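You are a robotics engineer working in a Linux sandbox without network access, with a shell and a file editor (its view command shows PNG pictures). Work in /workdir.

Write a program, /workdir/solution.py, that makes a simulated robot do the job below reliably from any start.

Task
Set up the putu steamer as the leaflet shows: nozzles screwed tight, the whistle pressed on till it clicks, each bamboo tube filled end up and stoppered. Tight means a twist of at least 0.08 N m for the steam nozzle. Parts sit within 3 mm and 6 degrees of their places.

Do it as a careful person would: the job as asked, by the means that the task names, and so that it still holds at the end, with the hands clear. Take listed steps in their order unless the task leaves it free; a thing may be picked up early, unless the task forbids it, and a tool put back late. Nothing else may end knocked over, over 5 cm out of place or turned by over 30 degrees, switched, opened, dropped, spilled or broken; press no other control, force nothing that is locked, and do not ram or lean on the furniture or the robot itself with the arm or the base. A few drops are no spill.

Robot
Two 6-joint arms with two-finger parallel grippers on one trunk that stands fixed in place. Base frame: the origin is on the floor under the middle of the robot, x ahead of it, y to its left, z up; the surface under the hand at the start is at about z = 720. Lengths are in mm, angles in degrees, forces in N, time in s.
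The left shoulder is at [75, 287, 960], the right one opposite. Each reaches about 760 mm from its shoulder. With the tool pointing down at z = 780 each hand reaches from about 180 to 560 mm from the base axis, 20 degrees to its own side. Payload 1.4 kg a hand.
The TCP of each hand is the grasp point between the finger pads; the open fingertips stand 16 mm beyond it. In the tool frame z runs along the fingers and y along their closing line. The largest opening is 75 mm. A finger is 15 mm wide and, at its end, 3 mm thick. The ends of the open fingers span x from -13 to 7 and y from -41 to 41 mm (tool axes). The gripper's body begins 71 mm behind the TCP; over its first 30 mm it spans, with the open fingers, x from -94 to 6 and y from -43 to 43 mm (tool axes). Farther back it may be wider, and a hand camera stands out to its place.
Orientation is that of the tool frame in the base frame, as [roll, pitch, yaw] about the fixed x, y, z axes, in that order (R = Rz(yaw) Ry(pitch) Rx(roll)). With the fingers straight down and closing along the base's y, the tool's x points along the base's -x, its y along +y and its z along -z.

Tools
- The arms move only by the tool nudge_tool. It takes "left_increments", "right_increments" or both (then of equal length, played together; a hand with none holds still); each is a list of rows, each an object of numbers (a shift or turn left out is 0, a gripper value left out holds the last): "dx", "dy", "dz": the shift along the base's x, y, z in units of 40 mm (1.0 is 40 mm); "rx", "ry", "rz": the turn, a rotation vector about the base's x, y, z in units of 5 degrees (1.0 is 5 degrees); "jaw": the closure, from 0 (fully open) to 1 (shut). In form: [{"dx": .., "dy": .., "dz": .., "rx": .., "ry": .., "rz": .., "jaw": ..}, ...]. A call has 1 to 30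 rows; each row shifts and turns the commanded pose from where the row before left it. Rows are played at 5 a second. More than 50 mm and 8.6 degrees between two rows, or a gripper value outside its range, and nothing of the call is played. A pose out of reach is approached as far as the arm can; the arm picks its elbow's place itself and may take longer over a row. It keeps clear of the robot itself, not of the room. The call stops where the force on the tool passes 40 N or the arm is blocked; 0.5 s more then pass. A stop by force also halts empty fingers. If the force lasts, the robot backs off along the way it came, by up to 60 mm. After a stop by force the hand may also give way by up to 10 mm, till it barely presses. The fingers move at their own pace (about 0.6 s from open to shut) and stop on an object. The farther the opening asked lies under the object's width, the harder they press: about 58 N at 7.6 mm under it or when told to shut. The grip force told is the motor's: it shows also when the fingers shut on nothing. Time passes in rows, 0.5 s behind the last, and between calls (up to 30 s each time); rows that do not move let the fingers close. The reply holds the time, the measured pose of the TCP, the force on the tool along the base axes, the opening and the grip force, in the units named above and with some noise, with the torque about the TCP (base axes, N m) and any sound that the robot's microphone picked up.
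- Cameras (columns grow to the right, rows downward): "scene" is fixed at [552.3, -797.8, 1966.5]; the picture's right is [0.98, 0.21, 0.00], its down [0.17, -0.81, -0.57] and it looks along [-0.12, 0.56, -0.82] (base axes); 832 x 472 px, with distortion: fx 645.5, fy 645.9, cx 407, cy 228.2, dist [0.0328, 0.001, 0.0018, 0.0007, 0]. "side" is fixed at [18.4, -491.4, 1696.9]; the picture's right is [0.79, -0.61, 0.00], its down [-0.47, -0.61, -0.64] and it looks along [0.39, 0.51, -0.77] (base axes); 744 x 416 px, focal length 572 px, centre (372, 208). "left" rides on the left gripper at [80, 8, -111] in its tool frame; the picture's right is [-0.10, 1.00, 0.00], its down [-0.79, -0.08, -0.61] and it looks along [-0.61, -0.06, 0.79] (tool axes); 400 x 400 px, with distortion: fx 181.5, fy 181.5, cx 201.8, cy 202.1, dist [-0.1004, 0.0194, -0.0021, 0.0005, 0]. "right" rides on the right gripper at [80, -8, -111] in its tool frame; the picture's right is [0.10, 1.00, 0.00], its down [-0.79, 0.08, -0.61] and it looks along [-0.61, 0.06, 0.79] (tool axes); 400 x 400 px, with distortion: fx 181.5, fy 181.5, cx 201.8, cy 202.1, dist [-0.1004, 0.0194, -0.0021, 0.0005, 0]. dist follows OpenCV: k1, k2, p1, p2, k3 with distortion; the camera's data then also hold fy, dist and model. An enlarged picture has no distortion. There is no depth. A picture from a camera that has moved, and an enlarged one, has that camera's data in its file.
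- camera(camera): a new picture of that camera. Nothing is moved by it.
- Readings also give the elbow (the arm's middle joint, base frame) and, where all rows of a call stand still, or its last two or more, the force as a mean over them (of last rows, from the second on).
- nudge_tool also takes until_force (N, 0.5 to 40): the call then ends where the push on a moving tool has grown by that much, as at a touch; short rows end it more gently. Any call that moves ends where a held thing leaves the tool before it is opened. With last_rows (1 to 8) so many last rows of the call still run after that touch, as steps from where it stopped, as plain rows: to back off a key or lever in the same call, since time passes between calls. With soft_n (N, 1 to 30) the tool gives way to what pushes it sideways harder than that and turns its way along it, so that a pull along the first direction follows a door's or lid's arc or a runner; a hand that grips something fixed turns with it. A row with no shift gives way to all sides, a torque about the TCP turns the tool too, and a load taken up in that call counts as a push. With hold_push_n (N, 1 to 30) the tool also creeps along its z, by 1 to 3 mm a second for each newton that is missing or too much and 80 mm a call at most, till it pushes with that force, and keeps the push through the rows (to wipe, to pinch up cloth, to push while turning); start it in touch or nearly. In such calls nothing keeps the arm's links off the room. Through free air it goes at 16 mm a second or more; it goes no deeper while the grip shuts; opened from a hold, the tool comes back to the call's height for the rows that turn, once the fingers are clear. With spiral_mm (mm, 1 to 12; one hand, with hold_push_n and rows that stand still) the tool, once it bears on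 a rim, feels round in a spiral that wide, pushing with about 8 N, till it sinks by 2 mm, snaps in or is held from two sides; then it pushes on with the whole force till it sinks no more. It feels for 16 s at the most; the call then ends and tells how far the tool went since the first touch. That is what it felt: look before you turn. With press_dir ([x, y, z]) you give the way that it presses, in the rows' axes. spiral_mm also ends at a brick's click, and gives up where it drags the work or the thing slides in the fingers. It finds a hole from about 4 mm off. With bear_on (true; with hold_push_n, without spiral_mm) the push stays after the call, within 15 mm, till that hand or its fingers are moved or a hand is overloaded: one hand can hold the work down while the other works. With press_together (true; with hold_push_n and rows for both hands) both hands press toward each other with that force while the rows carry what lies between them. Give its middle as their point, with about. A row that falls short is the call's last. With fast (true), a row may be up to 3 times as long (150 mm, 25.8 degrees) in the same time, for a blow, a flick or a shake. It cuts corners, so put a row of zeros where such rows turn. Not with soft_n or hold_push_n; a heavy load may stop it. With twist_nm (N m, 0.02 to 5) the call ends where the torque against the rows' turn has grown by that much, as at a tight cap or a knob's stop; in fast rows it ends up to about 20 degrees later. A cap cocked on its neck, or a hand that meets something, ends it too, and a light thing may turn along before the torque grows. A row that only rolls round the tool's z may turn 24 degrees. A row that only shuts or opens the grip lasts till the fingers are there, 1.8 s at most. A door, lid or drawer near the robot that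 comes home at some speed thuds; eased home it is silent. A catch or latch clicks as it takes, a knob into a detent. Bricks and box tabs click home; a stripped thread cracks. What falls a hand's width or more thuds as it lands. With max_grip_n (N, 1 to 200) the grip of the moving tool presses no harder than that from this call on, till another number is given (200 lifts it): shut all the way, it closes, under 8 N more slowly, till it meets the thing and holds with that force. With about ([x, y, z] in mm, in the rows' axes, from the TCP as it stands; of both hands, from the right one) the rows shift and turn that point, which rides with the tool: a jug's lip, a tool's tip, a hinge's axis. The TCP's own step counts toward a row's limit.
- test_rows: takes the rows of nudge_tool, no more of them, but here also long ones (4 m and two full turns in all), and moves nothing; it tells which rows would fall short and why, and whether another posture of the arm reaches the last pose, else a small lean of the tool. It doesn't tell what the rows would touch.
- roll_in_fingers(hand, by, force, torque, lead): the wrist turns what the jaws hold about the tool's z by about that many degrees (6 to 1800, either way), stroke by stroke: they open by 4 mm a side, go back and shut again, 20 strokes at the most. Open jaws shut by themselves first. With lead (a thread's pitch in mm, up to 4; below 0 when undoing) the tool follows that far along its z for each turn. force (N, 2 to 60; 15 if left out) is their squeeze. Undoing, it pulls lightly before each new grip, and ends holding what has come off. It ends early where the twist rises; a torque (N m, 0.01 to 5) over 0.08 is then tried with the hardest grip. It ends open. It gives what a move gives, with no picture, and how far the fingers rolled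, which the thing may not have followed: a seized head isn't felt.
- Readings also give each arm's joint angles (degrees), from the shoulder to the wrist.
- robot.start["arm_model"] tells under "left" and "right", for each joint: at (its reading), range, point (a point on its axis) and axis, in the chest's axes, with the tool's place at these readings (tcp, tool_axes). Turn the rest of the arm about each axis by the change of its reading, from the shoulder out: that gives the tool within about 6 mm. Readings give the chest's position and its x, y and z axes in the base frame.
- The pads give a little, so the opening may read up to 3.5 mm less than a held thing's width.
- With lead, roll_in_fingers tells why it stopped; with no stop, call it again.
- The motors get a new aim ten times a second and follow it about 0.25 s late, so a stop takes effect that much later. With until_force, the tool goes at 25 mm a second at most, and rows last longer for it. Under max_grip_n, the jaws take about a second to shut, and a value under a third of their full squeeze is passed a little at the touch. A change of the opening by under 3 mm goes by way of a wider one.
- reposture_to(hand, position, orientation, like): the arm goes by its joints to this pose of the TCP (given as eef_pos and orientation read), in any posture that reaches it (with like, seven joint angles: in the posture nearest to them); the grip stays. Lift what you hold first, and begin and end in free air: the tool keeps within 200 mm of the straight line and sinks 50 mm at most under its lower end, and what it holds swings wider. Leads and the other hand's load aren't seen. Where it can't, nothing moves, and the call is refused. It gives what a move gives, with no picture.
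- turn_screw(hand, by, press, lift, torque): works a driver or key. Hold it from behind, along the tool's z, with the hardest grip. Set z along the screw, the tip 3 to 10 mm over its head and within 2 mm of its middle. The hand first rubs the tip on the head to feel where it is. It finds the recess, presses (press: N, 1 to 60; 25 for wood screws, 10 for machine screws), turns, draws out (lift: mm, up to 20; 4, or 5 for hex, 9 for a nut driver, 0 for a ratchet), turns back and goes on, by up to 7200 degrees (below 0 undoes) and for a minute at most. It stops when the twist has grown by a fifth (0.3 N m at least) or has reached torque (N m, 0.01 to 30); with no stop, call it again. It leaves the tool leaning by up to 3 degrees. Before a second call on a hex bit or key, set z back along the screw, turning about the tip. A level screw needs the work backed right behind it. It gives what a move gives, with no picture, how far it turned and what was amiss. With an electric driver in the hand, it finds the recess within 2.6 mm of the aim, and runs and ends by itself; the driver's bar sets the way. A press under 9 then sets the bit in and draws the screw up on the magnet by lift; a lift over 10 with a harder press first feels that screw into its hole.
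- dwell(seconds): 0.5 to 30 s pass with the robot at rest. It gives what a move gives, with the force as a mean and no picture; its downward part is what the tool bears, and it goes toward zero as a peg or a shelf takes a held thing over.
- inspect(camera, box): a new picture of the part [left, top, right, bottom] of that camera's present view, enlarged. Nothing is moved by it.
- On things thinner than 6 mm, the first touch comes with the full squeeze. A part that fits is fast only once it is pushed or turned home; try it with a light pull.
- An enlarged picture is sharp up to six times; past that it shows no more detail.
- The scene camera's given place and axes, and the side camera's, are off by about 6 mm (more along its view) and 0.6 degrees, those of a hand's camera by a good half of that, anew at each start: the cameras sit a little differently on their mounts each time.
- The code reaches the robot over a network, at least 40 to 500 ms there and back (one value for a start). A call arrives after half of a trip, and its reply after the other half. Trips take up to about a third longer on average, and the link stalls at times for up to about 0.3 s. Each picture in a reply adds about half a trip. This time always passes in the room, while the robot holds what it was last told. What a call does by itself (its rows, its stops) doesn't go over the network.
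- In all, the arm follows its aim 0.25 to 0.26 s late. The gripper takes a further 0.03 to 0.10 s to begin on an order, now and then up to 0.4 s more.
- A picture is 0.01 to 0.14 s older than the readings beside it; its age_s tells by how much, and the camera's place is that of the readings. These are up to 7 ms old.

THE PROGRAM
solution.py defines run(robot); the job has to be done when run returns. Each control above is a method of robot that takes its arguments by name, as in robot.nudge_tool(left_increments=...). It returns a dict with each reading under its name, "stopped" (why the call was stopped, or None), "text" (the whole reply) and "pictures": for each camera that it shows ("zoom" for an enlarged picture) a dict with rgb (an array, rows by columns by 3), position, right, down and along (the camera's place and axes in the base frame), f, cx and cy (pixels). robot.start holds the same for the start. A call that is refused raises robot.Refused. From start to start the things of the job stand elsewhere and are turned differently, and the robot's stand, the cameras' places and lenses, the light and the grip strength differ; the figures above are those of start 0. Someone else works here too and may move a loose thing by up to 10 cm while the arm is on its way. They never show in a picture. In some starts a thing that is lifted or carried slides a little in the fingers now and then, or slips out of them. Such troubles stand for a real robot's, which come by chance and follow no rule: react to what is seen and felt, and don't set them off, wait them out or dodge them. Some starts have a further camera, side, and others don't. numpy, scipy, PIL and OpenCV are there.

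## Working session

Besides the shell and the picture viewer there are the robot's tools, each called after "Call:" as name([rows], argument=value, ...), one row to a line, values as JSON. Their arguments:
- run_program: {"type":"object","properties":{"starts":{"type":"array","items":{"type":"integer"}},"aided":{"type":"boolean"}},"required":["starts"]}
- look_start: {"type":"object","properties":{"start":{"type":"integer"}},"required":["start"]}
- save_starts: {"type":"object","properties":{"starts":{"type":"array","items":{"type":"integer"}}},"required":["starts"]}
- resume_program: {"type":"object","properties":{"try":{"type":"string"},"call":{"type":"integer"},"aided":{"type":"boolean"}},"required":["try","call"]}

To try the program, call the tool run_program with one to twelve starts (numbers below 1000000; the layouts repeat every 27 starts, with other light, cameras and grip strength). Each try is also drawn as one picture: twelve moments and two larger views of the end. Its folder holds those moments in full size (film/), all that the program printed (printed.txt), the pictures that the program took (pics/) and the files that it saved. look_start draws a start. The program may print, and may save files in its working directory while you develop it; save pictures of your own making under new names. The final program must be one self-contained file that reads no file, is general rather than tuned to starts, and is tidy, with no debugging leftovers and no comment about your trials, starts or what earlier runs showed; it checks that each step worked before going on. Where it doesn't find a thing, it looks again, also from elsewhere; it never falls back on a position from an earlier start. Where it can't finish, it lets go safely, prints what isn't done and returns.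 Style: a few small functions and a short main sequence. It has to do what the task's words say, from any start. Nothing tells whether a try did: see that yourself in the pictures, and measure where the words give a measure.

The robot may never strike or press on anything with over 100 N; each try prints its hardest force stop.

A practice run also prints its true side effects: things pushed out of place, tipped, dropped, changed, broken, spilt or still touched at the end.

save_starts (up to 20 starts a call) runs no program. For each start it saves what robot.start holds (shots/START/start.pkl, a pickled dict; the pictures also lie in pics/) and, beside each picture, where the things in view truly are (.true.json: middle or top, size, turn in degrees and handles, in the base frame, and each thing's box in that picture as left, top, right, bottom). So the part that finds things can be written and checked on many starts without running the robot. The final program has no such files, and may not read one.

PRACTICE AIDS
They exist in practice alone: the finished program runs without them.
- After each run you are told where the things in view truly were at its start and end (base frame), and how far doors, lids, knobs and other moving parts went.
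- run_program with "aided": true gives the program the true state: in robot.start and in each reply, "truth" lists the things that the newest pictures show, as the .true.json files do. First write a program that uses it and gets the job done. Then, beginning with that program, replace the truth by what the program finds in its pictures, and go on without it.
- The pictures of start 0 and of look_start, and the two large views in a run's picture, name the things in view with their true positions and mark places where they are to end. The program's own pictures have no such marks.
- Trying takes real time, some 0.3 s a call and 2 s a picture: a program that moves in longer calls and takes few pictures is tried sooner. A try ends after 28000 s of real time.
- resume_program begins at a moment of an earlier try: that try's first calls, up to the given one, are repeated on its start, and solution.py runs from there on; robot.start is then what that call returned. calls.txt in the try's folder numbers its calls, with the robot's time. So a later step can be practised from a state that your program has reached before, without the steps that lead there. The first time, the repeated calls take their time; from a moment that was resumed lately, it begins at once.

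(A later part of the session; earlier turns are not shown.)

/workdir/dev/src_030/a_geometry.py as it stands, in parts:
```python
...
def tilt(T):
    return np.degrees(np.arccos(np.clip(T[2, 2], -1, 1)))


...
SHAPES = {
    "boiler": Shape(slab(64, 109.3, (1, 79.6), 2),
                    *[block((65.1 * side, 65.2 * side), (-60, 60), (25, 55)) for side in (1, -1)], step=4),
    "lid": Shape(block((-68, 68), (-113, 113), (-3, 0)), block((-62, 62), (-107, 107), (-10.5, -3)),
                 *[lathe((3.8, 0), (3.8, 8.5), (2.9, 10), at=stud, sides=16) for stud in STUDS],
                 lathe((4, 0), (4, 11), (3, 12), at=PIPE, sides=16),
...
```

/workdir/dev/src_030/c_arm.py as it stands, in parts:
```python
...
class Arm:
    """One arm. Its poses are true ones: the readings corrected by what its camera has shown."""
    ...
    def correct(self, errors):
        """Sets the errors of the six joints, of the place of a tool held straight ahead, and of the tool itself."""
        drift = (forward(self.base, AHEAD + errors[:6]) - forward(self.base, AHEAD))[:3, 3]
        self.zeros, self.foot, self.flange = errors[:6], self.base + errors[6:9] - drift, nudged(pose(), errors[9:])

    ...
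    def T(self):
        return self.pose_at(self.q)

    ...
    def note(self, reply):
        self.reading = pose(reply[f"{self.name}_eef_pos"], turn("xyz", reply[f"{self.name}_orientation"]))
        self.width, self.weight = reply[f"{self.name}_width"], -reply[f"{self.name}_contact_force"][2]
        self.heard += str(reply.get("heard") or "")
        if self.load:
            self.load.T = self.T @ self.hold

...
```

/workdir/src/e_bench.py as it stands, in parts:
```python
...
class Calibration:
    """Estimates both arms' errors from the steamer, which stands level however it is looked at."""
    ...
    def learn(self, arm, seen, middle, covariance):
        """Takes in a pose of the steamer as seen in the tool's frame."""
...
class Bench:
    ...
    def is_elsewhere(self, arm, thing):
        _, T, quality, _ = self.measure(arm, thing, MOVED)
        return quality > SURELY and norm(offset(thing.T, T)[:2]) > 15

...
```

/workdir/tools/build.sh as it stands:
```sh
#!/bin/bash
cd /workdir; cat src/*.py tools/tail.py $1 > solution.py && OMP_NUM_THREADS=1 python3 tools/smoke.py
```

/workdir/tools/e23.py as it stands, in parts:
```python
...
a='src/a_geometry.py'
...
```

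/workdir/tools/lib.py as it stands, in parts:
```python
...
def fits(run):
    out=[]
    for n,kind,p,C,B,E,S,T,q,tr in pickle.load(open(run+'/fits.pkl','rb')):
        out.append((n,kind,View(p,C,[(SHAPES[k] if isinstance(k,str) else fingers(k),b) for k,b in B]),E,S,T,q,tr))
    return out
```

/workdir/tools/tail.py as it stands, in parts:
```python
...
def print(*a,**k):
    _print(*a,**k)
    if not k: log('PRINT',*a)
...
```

Call:
run_program(starts=[109,122,123,124,125,126,127,128])

```text
start 109: the program ran to its end; ended at 1948 s after 1031 calls; force stops 0; side effects: none; picture: runs/031_start109/film.png
truly, at the start (base frame, mm): putu boiler middle [521.0, -2.0, 760.0], turned -88.0 degrees; boiler lid middle [508.0, 357.0, 750.0], turned -88.0 degrees; bamboo tube middle [520.0, -212.0, 756.0], turned -88.0 degrees; wooden stopper middle [440.0, -214.0, 740.0], turned -88.0 degrees; bamboo tube middle [523.0, -289.0, 756.0], turned -88.0 degrees; wooden stopper middle [443.0, -292.0, 740.0], turned -88.0 degrees; bamboo tube middle [525.0, -367.0, 756.0], turned -88.0 degrees; wooden stopper middle [552.0, -447.0, 740.0], turned 2.0 degrees; steam nozzle middle [552.0, 175.0, 737.0], turned 5.0 degrees; steam nozzle middle [318.0, 206.0, 733.0], turned -49.0 degrees; steam nozzle middle [410.0, -25.0, 733.0], turned 105.0 degrees; steam whistle middle [457.0, -443.0, 742.0], turned -71.0 degrees; red bamboo tray middle [490.0, -323.0, 726.0], turned -88.0 degrees; red putu tray middle [510.0, 312.0, 726.0], turned -88.0 degrees
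truly, at the end (base frame, mm): putu boiler middle [521.0, -2.0, 760.0], turned -88.0 degrees; boiler lid middle [520.0, -3.0, 818.0], turned -89.0 degrees; bamboo tube middle [491.0, 68.0, 835.0], turned -57.0 degrees; wooden stopper middle [491.0, 67.0, 875.0], turned -45.0 degrees; bamboo tube middle [494.0, -3.0, 835.0], turned -46.0 degrees; wooden stopper middle [493.0, -2.0, 875.0], turned -56.0 degrees; bamboo tube middle [495.0, -73.0, 835.0], turned -45.0 degrees; wooden stopper middle [495.0, -72.0, 875.0], turned 52.0 degrees; steam nozzle middle [493.0, -3.0, 816.0], turned -7.0 degrees; steam nozzle middle [494.0, -73.0, 816.0], turned 99.0 degrees; steam whistle middle [559.0, -88.0, 821.0], turned -32.0 degrees; red bamboo tray middle [490.0, -323.0, 726.0], turned -88.0 degrees; red putu tray middle [510.0, 312.0, 726.0], turned -88.0 degrees
The steamer is set up.

start 122: the program ran to its end; ended at 1543 s after 918 calls; force stops 0; side effects: none; picture: runs/031_start122/film.png
truly, at the start (base frame, mm): putu boiler middle [511.0, 249.0, 760.0], turned -83.0 degrees; boiler lid middle [470.0, 620.0, 750.0], turned -91.0 degrees; bamboo tube middle [527.0, 44.0, 756.0], turned -90.0 degrees; wooden stopper middle [447.0, 44.0, 740.0], turned -90.0 degrees; bamboo tube middle [507.0, -62.0, 756.0], turned 142.0 degrees; wooden stopper middle [447.0, -34.0, 740.0], turned -90.0 degrees; bamboo tube middle [525.0, -154.0, 756.0], turned -40.0 degrees; wooden stopper middle [572.0, -290.0, 736.0], turned -48.0 degrees; steam nozzle middle [340.0, 324.0, 733.0], turned -102.0 degrees; steam nozzle middle [346.0, 146.0, 733.0], turned 106.0 degrees; steam nozzle middle [346.0, 245.0, 733.0], turned 63.0 degrees; steam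 whistle middle [409.0, -248.0, 738.0], turned 168.0 degrees; red bamboo tray middle [493.0, -66.0, 726.0], turned -90.0 degrees
truly, at the end (base frame, mm): putu boiler middle [510.0, 250.0, 760.0], turned -83.0 degrees; boiler lid middle [509.0, 250.0, 818.0], turned -83.0 degrees; bamboo tube middle [474.0, 316.0, 835.0], turned -63.0 degrees; wooden stopper middle [474.0, 317.0, 875.0], turned -51.0 degrees; bamboo tube middle [482.0, 246.0, 835.0], turned -172.0 degrees; wooden stopper middle [481.0, 247.0, 875.0], turned -51.0 degrees; bamboo tube middle [491.0, 176.0, 835.0], turned 17.0 degrees; wooden stopper middle [492.0, 176.0, 875.0], turned 10.0 degrees; steam nozzle middle [473.0, 316.0, 816.0], turned -121.0 degrees; steam nozzle middle [490.0, 177.0, 816.0], turned 115.0 degrees; steam nozzle middle [481.0, 247.0, 816.0], turned 63.0 degrees; steam whistle middle [555.0, 169.0, 821.0], turned -113.0 degrees; red putu tray middle [469.0, 575.0, 726.0], turned -91.0 degrees; red bamboo tray middle [493.0, -66.0, 726.0], turned -90.0 degrees
The steamer is set up.

start 123: the program ran to its end; ended at 1486 s after 1042 calls; force stops 0; side effects: none; picture: runs/031_start123/film.png
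truly, at the start (base frame, mm): putu boiler middle [516.0, 54.0, 760.0], turned -88.0 degrees; boiler lid middle [503.0, 426.0, 750.0], turned -90.0 degrees; bamboo tube middle [536.0, -160.0, 756.0], turned -94.0 degrees; wooden stopper middle [454.0, -125.0, 740.0], turned -17.0 degrees; bamboo tube middle [532.0, -229.0, 756.0], turned -153.0 degrees; wooden stopper middle [450.0, -233.0, 740.0], turned -94.0 degrees; bamboo tube middle [487.0, -380.0, 756.0], turned -166.0 degrees; wooden stopper middle [432.0, -295.0, 740.0], turned -44.0 degrees; steam nozzle middle [630.0, 309.0, 733.0], turned -175.0 degrees; steam nozzle middle [364.0, 314.0, 733.0], turned 92.0 degrees; steam nozzle middle [389.0, -21.0, 733.0], turned -53.0 degrees; steam whistle middle [475.0, -508.0, 738.0], turned 124.0 degrees; red putu tray middle [503.0, 381.0, 726.0], turned -90.0 degrees; red bamboo tray middle [494.0, -268.0, 726.0], turned -94.0 degrees; steamer leaflet middle [716.0, 15.0, 853.0], turned -88.0 degrees
truly, at the end (base frame, mm): putu boiler middle [516.0, 54.0, 760.0], turned -88.0 degrees; boiler lid middle [516.0, 53.0, 818.0], turned -88.0 degrees; bamboo tube middle [487.0, 124.0, 835.0], turned -35.0 degrees; wooden stopper middle [487.0, 124.0, 875.0], turned 33.0 degrees; bamboo tube middle [490.0, 52.0, 835.0], turned -113.0 degrees; wooden stopper middle [489.0, 52.0, 875.0], turned -61.0 degrees; bamboo tube middle [490.0, -16.0, 835.0], turned -115.0 degrees; wooden stopper middle [491.0, -16.0, 875.0], turned -11.0 degrees; steam nozzle middle [488.0, 52.0, 816.0], turned 55.0 degrees; steam nozzle middle [490.0, -17.0, 816.0], turned -59.0 degrees; steam whistle middle [555.0, -32.0, 821.0], turned 177.0 degrees; red bamboo tray middle [494.0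, -268.0, 726.0], turned -94.0 degrees; red putu tray middle [503.0, 381.0, 726.0], turned -90.0 degrees
The steamer is set up.

start 124: the program ran to its end; ended at 1759 s after 1004 calls; force stops 0; side effects: none; picture: runs/031_start124/film.png
truly, at the start (base frame, mm): putu boiler middle [529.0, 1.0, 760.0], turned -85.0 degrees; boiler lid middle [497.0, 364.0, 750.0], turned -89.0 degrees; bamboo tube middle [520.0, -216.0, 756.0], turned 41.0 degrees; wooden stopper middle [447.0, -206.0, 740.0], turned -90.0 degrees; bamboo tube middle [527.0, -284.0, 756.0], turned -90.0 degrees; wooden stopper middle [447.0, -284.0, 740.0], turned -90.0 degrees; bamboo tube middle [527.0, -362.0, 756.0], turned -90.0 degrees; wooden stopper middle [441.0, -342.0, 740.0], turned -85.0 degrees; steam nozzle middle [366.0, -138.0, 733.0], turned -102.0 degrees; steam nozzle middle [412.0, 112.0, 733.0], turned 15.0 degrees; steam nozzle middle [368.0, -36.0, 733.0], turned -108.0 degrees; steam whistle middle [493.0, -498.0, 738.0], turned -174.0 degrees; red bamboo tray middle [493.0, -316.0, 726.0], turned -90.0 degrees; red putu tray middle [497.0, 319.0, 726.0], turned -89.0 degrees
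truly, at the end (base frame, mm): putu boiler middle [529.0, 1.0, 760.0], turned -85.0 degrees; boiler lid middle [529.0, 0.0, 818.0], turned -85.0 degrees; bamboo tube middle [496.0, 69.0, 835.0], turned 76.0 degrees; wooden stopper middle [496.0, 69.0, 875.0], turned -65.0 degrees; bamboo tube middle [502.0, -1.0, 835.0], turned -56.0 degrees; wooden stopper middle [501.0, -2.0, 875.0], turned -65.0 degrees; bamboo tube middle [508.0, -71.0, 835.0], turned -52.0 degrees; wooden stopper middle [509.0, -71.0, 875.0], turned -57.0 degrees; steam nozzle middle [508.0, -72.0, 816.0], turned -147.0 degrees; steam nozzle middle [494.0, 68.0, 816.0], turned 20.0 degrees; steam nozzle middle [501.0, -2.0, 816.0], turned -124.0 degrees; steam whistle middle [573.0, -82.0, 821.0], turned -123.0 degrees; red putu tray middle [497.0, 319.0, 726.0], turned -89.0 degrees; red bamboo tray middle [493.0, -316.0, 726.0], turned -90.0 degrees
Trying again: the nozzle slipped out of the fingers.
The steamer is set up.

start 125: the program ran to its end; ended at 1772 s after 980 calls; force stops 0; side effects: none; picture: runs/031_start125/film.png
truly, at the start (base frame, mm): putu boiler middle [519.0, 96.0, 760.0], turned -91.0 degrees; boiler lid middle [485.0, 454.0, 750.0], turned -90.0 degrees; bamboo tube middle [517.0, -111.0, 756.0], turned -91.0 degrees; wooden stopper middle [430.0, -128.0, 740.0], turned -163.0 degrees; bamboo tube middle [515.0, -189.0, 756.0], turned -91.0 degrees; wooden stopper middle [435.0, -187.0, 740.0], turned -91.0 degrees; bamboo tube middle [436.0, -331.0, 756.0], turned -131.0 degrees; wooden stopper middle [433.0, -265.0, 740.0], turned -91.0 degrees; steam nozzle middle [613.0, 349.0, 733.0], turned 129.0 degrees; steam nozzle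 middle [274.0, 363.0, 733.0], turned 140.0 degrees; steam nozzle middle [403.0, 101.0, 733.0], turned 31.0 degrees; steam whistle middle [549.0, -317.0, 742.0], turned 63.0 degrees; red bamboo tray middle [481.0, -220.0, 726.0], turned -91.0 degrees; red putu tray middle [485.0, 409.0, 726.0], turned -90.0 degrees; steamer leaflet middle [726.0, 51.0, 853.0], turned -88.0 degrees
truly, at the end (base frame, mm): putu boiler middle [518.0, 96.0, 760.0], turned -91.0 degrees; boiler lid middle [517.0, 97.0, 818.0], turned -91.0 degrees; bamboo tube middle [492.0, 168.0, 835.0], turned -72.0 degrees; wooden stopper middle [491.0, 168.0, 875.0], turned -104.0 degrees; bamboo tube middle [490.0, 99.0, 835.0], turned -43.0 degrees; wooden stopper middle [491.0, 99.0, 875.0], turned -62.0 degrees; bamboo tube middle [489.0, 27.0, 835.0], turned -83.0 degrees; wooden stopper middle [489.0, 27.0, 875.0], turned -61.0 degrees; steam nozzle middle [491.0, 168.0, 816.0], turned 101.0 degrees; steam nozzle middle [489.0, 98.0, 816.0], turned -179.0 degrees; steam nozzle middle [488.0, 28.0, 816.0], turned 31.0 degrees; steam whistle middle [552.0, 11.0, 821.0], turned 117.0 degrees; red putu tray middle [485.0, 409.0, 726.0], turned -90.0 degrees; red bamboo tray middle [481.0, -221.0, 726.0], turned -91.0 degrees
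The steamer is set up.

start 126: the program ran to its end; ended at 1556 s after 933 calls; force stops 0; side effects: none; picture: runs/031_start126/film.png
truly, at the start (base frame, mm): putu boiler middle [572.0, 188.0, 760.0], turned -85.0 degrees; boiler lid middle [511.0, 547.0, 750.0], turned -83.0 degrees; bamboo tube middle [577.0, -6.0, 756.0], turned -90.0 degrees; wooden stopper middle [497.0, -6.0, 740.0], turned -90.0 degrees; bamboo tube middle [577.0, -84.0, 756.0], turned -90.0 degrees; wooden stopper middle [497.0, -84.0, 740.0], turned -90.0 degrees; bamboo tube middle [357.0, -148.0, 752.0], turned 44.0 degrees; wooden stopper middle [519.0, -194.0, 740.0], turned -26.0 degrees; steam nozzle middle [657.0, 514.0, 733.0], turned 110.0 degrees; steam nozzle middle [432.0, 117.0, 733.0], turned 45.0 degrees; steam nozzle middle [435.0, 266.0, 733.0], turned 153.0 degrees; steam whistle middle [366.0, -266.0, 738.0], turned 113.0 degrees; red putu tray middle [516.0, 502.0, 726.0], turned -83.0 degrees
truly, at the end (base frame, mm): putu boiler middle [572.0, 188.0, 760.0], turned -85.0 degrees; boiler lid middle [571.0, 188.0, 818.0], turned -84.0 degrees; bamboo tube middle [537.0, 255.0, 835.0], turned -58.0 degrees; wooden stopper middle [537.0, 255.0, 875.0], turned -34.0 degrees; bamboo tube middle [545.0, 185.0, 835.0], turned -57.0 degrees; wooden stopper middle [545.0, 186.0, 875.0], turned -66.0 degrees; bamboo tube middle [551.0, 117.0, 835.0], turned 0.0 degrees; wooden stopper middle [551.0, 117.0, 875.0], turned 11.0 degrees; steam nozzle middle [537.0, 255.0, 816.0], turned 85.0 degrees; steam nozzle middle [550.0, 115.0, 816.0], turned 52.0 degrees; steam nozzle middle [543.0, 185.0, 816.0], turned 139.0 degrees; steam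 whistle middle [615.0, 106.0, 821.0], turned 162.0 degrees; red putu tray middle [516.0, 502.0, 726.0], turned -83.0 degrees; red bamboo tray middle [543.0, -116.0, 726.0], turned -90.0 degrees
The steamer is set up.

start 127: the program ran to its end; ended at 1652 s after 935 calls; force stops 0; side effects: none; picture: runs/031_start127/film.png
truly, at the start (base frame, mm): putu boiler middle [528.0, -8.0, 760.0], turned -96.0 degrees; boiler lid middle [502.0, 353.0, 750.0], turned -91.0 degrees; bamboo tube middle [333.0, -187.0, 752.0], turned 87.0 degrees; wooden stopper middle [453.0, -175.0, 740.0], turned -7.0 degrees; bamboo tube middle [270.0, -242.0, 752.0], turned 26.0 degrees; wooden stopper middle [437.0, -259.0, 740.0], turned 94.0 degrees; bamboo tube middle [536.0, -396.0, 756.0], turned -157.0 degrees; wooden stopper middle [706.0, -251.0, 736.0], turned 12.0 degrees; steam nozzle middle [337.0, 292.0, 733.0], turned -40.0 degrees; steam nozzle middle [371.0, -86.0, 733.0], turned -175.0 degrees; steam nozzle middle [406.0, 55.0, 733.0], turned 126.0 degrees; steam whistle middle [521.0, -471.0, 742.0], turned 161.0 degrees; red bamboo tray middle [493.0, -316.0, 726.0], turned -90.0 degrees; red putu tray middle [502.0, 308.0, 726.0], turned -91.0 degrees
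truly, at the end (base frame, mm): putu boiler middle [528.0, -8.0, 760.0], turned -96.0 degrees; boiler lid middle [527.0, -8.0, 818.0], turned -96.0 degrees; bamboo tube middle [509.0, 66.0, 835.0], turned 51.0 degrees; wooden stopper middle [510.0, 66.0, 875.0], turned 16.0 degrees; bamboo tube middle [493.0, -74.0, 835.0], turned -39.0 degrees; wooden stopper middle [500.0, -5.0, 875.0], turned 119.0 degrees; bamboo tube middle [500.0, -5.0, 835.0], turned -116.0 degrees; wooden stopper middle [493.0, -74.0, 875.0], turned 44.0 degrees; steam nozzle middle [508.0, 64.0, 816.0], turned -68.0 degrees; steam nozzle middle [492.0, -75.0, 816.0], turned 168.0 degrees; steam nozzle middle [500.0, -5.0, 816.0], turned 130.0 degrees; steam whistle middle [554.0, -98.0, 821.0], turned -158.0 degrees; red bamboo tray middle [493.0, -316.0, 726.0], turned -90.0 degrees; red putu tray middle [502.0, 308.0, 726.0], turned -91.0 degrees
The steamer is set up.

start 128: the program ran to its end; ended at 1640 s after 1067 calls; force stops 0; side effects: none; picture: runs/031_start128/film.png
truly, at the start (base frame, mm): putu boiler middle [586.0, -13.0, 760.0], turned -89.0 degrees; boiler lid middle [555.0, 356.0, 750.0], turned -91.0 degrees; bamboo tube middle [330.0, -161.0, 752.0], turned 78.0 degrees; wooden stopper middle [485.0, -200.0, 740.0], turned 172.0 degrees; bamboo tube middle [577.0, -284.0, 756.0], turned -90.0 degrees; wooden stopper middle [497.0, -284.0, 740.0], turned -90.0 degrees; bamboo tube middle [577.0, -362.0, 756.0], turned -90.0 degrees; wooden stopper middle [678.0, -367.0, 736.0], turned 126.0 degrees; steam nozzle middle [657.0, 360.0, 733.0], turned -176.0 degrees; steam nozzle middle [380.0, -38.0, 733.0], turned 56.0 degrees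; steam nozzle middle [482.0, 205.0, 737.0], turned 83.0 degrees; steam whistle middle [567.0, -498.0, 738.0], turned -25.0 degrees; red bamboo tray middle [543.0, -316.0, 726.0], turned -90.0 degrees
truly, at the end (base frame, mm): putu boiler middle [586.0, -13.0, 760.0], turned -89.0 degrees; boiler lid middle [586.0, -12.0, 818.0], turned -89.0 degrees; bamboo tube middle [558.0, 58.0, 835.0], turned 33.0 degrees; wooden stopper middle [558.0, 59.0, 875.0], turned -163.0 degrees; bamboo tube middle [560.0, -12.0, 835.0], turned -57.0 degrees; wooden stopper middle [560.0, -12.0, 875.0], turned -59.0 degrees; bamboo tube middle [561.0, -82.0, 835.0], turned -58.0 degrees; wooden stopper middle [562.0, -82.0, 875.0], turned 157.0 degrees; steam nozzle middle [558.0, -12.0, 816.0], turned 47.0 degrees; steam nozzle middle [560.0, -82.0, 816.0], turned 44.0 degrees; steam whistle middle [624.0, -97.0, 821.0], turned 13.0 degrees; red bamboo tray middle [543.0, -316.0, 726.0], turned -90.0 degrees; red putu tray middle [554.0, 311.0, 726.0], turned -91.0 degrees
The steamer is set up.
```

```bash
cd /workdir; cat tools/rep.sh; cat > tools/t31.py <<'E'
import pickle,sys,glob,numpy as np
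exec(''.join(open(f).read() for f in sorted(glob.glob('src/*.py'))))
np.set_printoptions(precision=1,suppress=True,linewidth=190)
start,mv=pickle.load(open('runs/030_start109/moves.pkl','rb')); fits=pickle.load(open('runs/030_start109/fits.pkl','rb'))
import json
print([ (f[0],f[1]) for f in fits[:14]], sorted(glob.glob('runs/030_start109/pics/*.json'))[:8])
class R: pass
r=R(); r.start=dict(start,pictures={h:dict(position=[0,0,0],right=[1,0,0],down=[0,1,0],along=[0,0,1]) for h in('left','right')})
arms=[Arm(r,'left'),Arm(r,'right')]; c=Calibration(arms); a=arms[0]
old=Arm(r,'left')
E={28:np.zeros(15)}; e1=np.array([-0,-0.4,0.1,4,-4.5,1.1,0,0,13.5,-0.3,-0.1,-1.9,0,0.1,0])
for f in fits:
    if f[1]=='boiler' and f[0] in(28,30,32,34,36,213):
        rep=[m for m in mv if m[0]<=f[0]][-1][3]; a.note(rep); old.note(rep); old.correct(E.get(f[0],e1))
        seen=inv(old.T)@f[7]; T=a.T@seen
        c.learn(a,seen,SHAPES['boiler'].middle,np.diag([1,1,1,.2,.2,.2])**2)
        print(f[0],round(f[8],2),c.count[a],c.state[:19],round(tilt(a.T@seen),1))
E
OMP_NUM_THREADS=1 python tools/t31.py; for r in runs/031*; do echo $r $(grep -c MISSED $r/log.txt) $(grep "AFTER lid" $r/log.txt) ; done; grep -B1 -A1 -m1 "AFTER lid" runs/031_start122/log.txt | cut -c1-150; awk '/PLAN lid/{p=1} p&&/see boiler/{print FILENAME,$0; p=0; nextfile}' runs/031*/log.txt | sed "s/ sd\[[^]]*\]//; s/  */ /g"
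```

```text
#!/bin/bash
# compact report of the runs matching $1
for d in /workdir/runs/$1*; do L=$d/log.txt; echo "== $(basename $d) missed:$(grep -c MISSED $L) $(grep END $L)"; grep -E "MISSED|Error|Setback:|heard': '[^s]" $L | sed "s/ mv.*'heard/ heard/" | cut -c1-110 | head -${2:-6}; done
[(4, 'fingers'), (8, 'fingers'), (16, 'boiler'), (17, 'boiler'), (18, 'boiler'), (19, 'boiler'), (24, 'boiler'), (25, 'boiler'), (27, 'boiler'), (28, 'boiler'), (30, 'boiler'), (32, 'boiler'), (34, 'boiler'), (36, 'boiler')] ['runs/030_start109/pics/000_left.json', 'runs/030_start109/pics/000_right.json', 'runs/030_start109/pics/000_scene.json', 'runs/030_start109/pics/000_side.json', 'runs/030_start109/pics/005_zoom.json', 'runs/030_start109/pics/010_zoom.json', 'runs/030_start109/pics/015_zoom.json', 'runs/030_start109/pics/016_zoom.json']
28 0.54 1 [542.9  -2.9 719.   -0.8  -0.   -0.5   0.1   4.6  -4.4   1.2  -0.    0.   15.4  -0.4  -0.1  -2.1   0.    0.1  -0. ] 0.2
30 0.86 0 [542.9  -2.9 719.   -0.8   0.    0.    0.    0.    0.    0.    0.    0.    0.    0.    0.    0.    0.    0.    0. ] 3.0
32 0.87 1 [563.3 -19.9 719.    1.1  -0.   -0.1  -0.1  -1.6  -1.5   1.4  -0.1   0.1   0.2  -0.    0.   -0.    0.    0.   -0. ] 0.0
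34 0.86 2 [562.3 -26.9 719.1  -1.   -0.    0.1   0.2  -3.1  -2.   -0.7  -0.1   0.1  -0.4   0.   -0.5  -0.    0.1   0.2   0. ] 0.2
36 0.81 3 [560.7 -28.  719.    0.2  -0.    1.3  -0.2  -3.9  -1.4   0.2  -0.1   0.1   0.9   0.2  -0.8  -0.3  -0.3   0.3   0. ] 0.3
213 0.87 4 [560.6 -27.2 719.    0.3  -0.    1.4  -0.2  -4.   -1.5   0.1  -0.1   0.1   0.4  -0.1  -0.3   0.1  -0.2   0.3   0. ] 0.4
runs/031_start109 0 183 AFTER lid [ 1.1 -0.9 -0.7 -0.2 0.6 -0.3] True
runs/031_start122 0 190 AFTER lid [ 1.6 0.4 -0.9 0. 0.5 0. ] True
runs/031_start123 0 212 AFTER lid [-0.6 -1.3 -0.5 -0.6 0.2 -0.2] True
runs/031_start124 1 174 AFTER lid [ 0.7 0.4 -0.6 -0.3 0.8 -0.3] True
runs/031_start125 1 185 AFTER lid [ 0. 0.5 -0.7 0. 0.6 -0.2] True
runs/031_start126 0 218 AFTER lid [ 2. -0.3 -1.9 -0.1 1.4 -0.3] True
runs/031_start127 0 207 AFTER lid [ 3.2 -0.9 -2.3 -0.1 1.4 -0.3] True
runs/031_start128 1 259 AFTER lid [ 2. -0.1 -1.8 -0.3 1.4 -0.7] True
190  see lid q0.84 at[511.1 250.9 801.2] tilt0.5 d[ 0.2  0.8 -0.7  0.1  0.5 -0.6] sd[1.1 0.8 0.3]
190 AFTER lid [ 1.6  0.4 -0.9  0.   0.5  0. ] True
191   mv l n13 [-52.4 -30.7 153.7  16.2  38.7  36.1]  -> [ 321.1  328.8 1000.6] F[ 0.3  0.4 -0.8] M[-0.04, -0.01, 0.0] w28.6 g0.0 t313 
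runs/031_start109/log.txt 158 see boiler q0.66 at[519.9 -3.1 716.4] tilt1.1 d[-0.4 0. -3.6 -0.5 0.9 -0. ]
runs/031_start122/log.txt 172 see boiler q0.72 at[499.4 247.9 714. ] tilt1.4 d[-11.2 -1.8 -6.1 -0.6 1.2 0.8]
runs/031_start123/log.txt 195 see boiler q0.67 at[515. 54.6 717.9] tilt0.9 d[-2.3 1.5 -2. -0.4 0.9 0.1]
runs/031_start124/log.txt 161 see boiler q0.79 at[528.5 3.1 716.9] tilt0.5 d[-2.1 -0.1 -3.2 -0.4 -0.3 0.2]
runs/031_start125/log.txt 166 see boiler q0.72 at[515.7 95.1 719.7] tilt0.4 d[-3. -0.1 -0.3 -0.1 0.4 -0. ]
runs/031_start126/log.txt 204 see boiler q0.68 at[569.5 187.7 718.9] tilt1.1 d[-4.2 0.2 -0.8 -0.7 0.8 -0.1]
runs/031_start127/log.txt 193 see boiler q0.71 at[526.5 -7.8 717.5] tilt0.5 d[-1.2 0.6 -2.5 -0.2 0.4 0.1]
runs/031_start128/log.txt 245 see boiler q0.70 at[587.3 -11.7 715.9] tilt0.9 d[ 0.6 1.9 -4. -0.1 -0.9 -0.3]
```

```bash
cd /workdir; sed -i 's/norm(offset(thing.T, T)\[:2\]) > 15/norm(offset(thing.T, T)[:2]) > 30/' src/e_bench.py; grep -n "> 30" src/e_bench.py; OMP_NUM_THREADS=1 tools/build.sh 2>&1 | tail -1 | cut -c1-200
```

```text
159:        return quality > SURELY and norm(offset(thing.T, T)[:2]) > 30
['453 PRINT Trying again: the nozzle does not sit in its place.', '466 PRINT Stopping: a nozzle could not be put on.', '466 PRINT Not put on: nozzle, nozzle, nozzle, whistle, tube, tube, tube, stopper
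```

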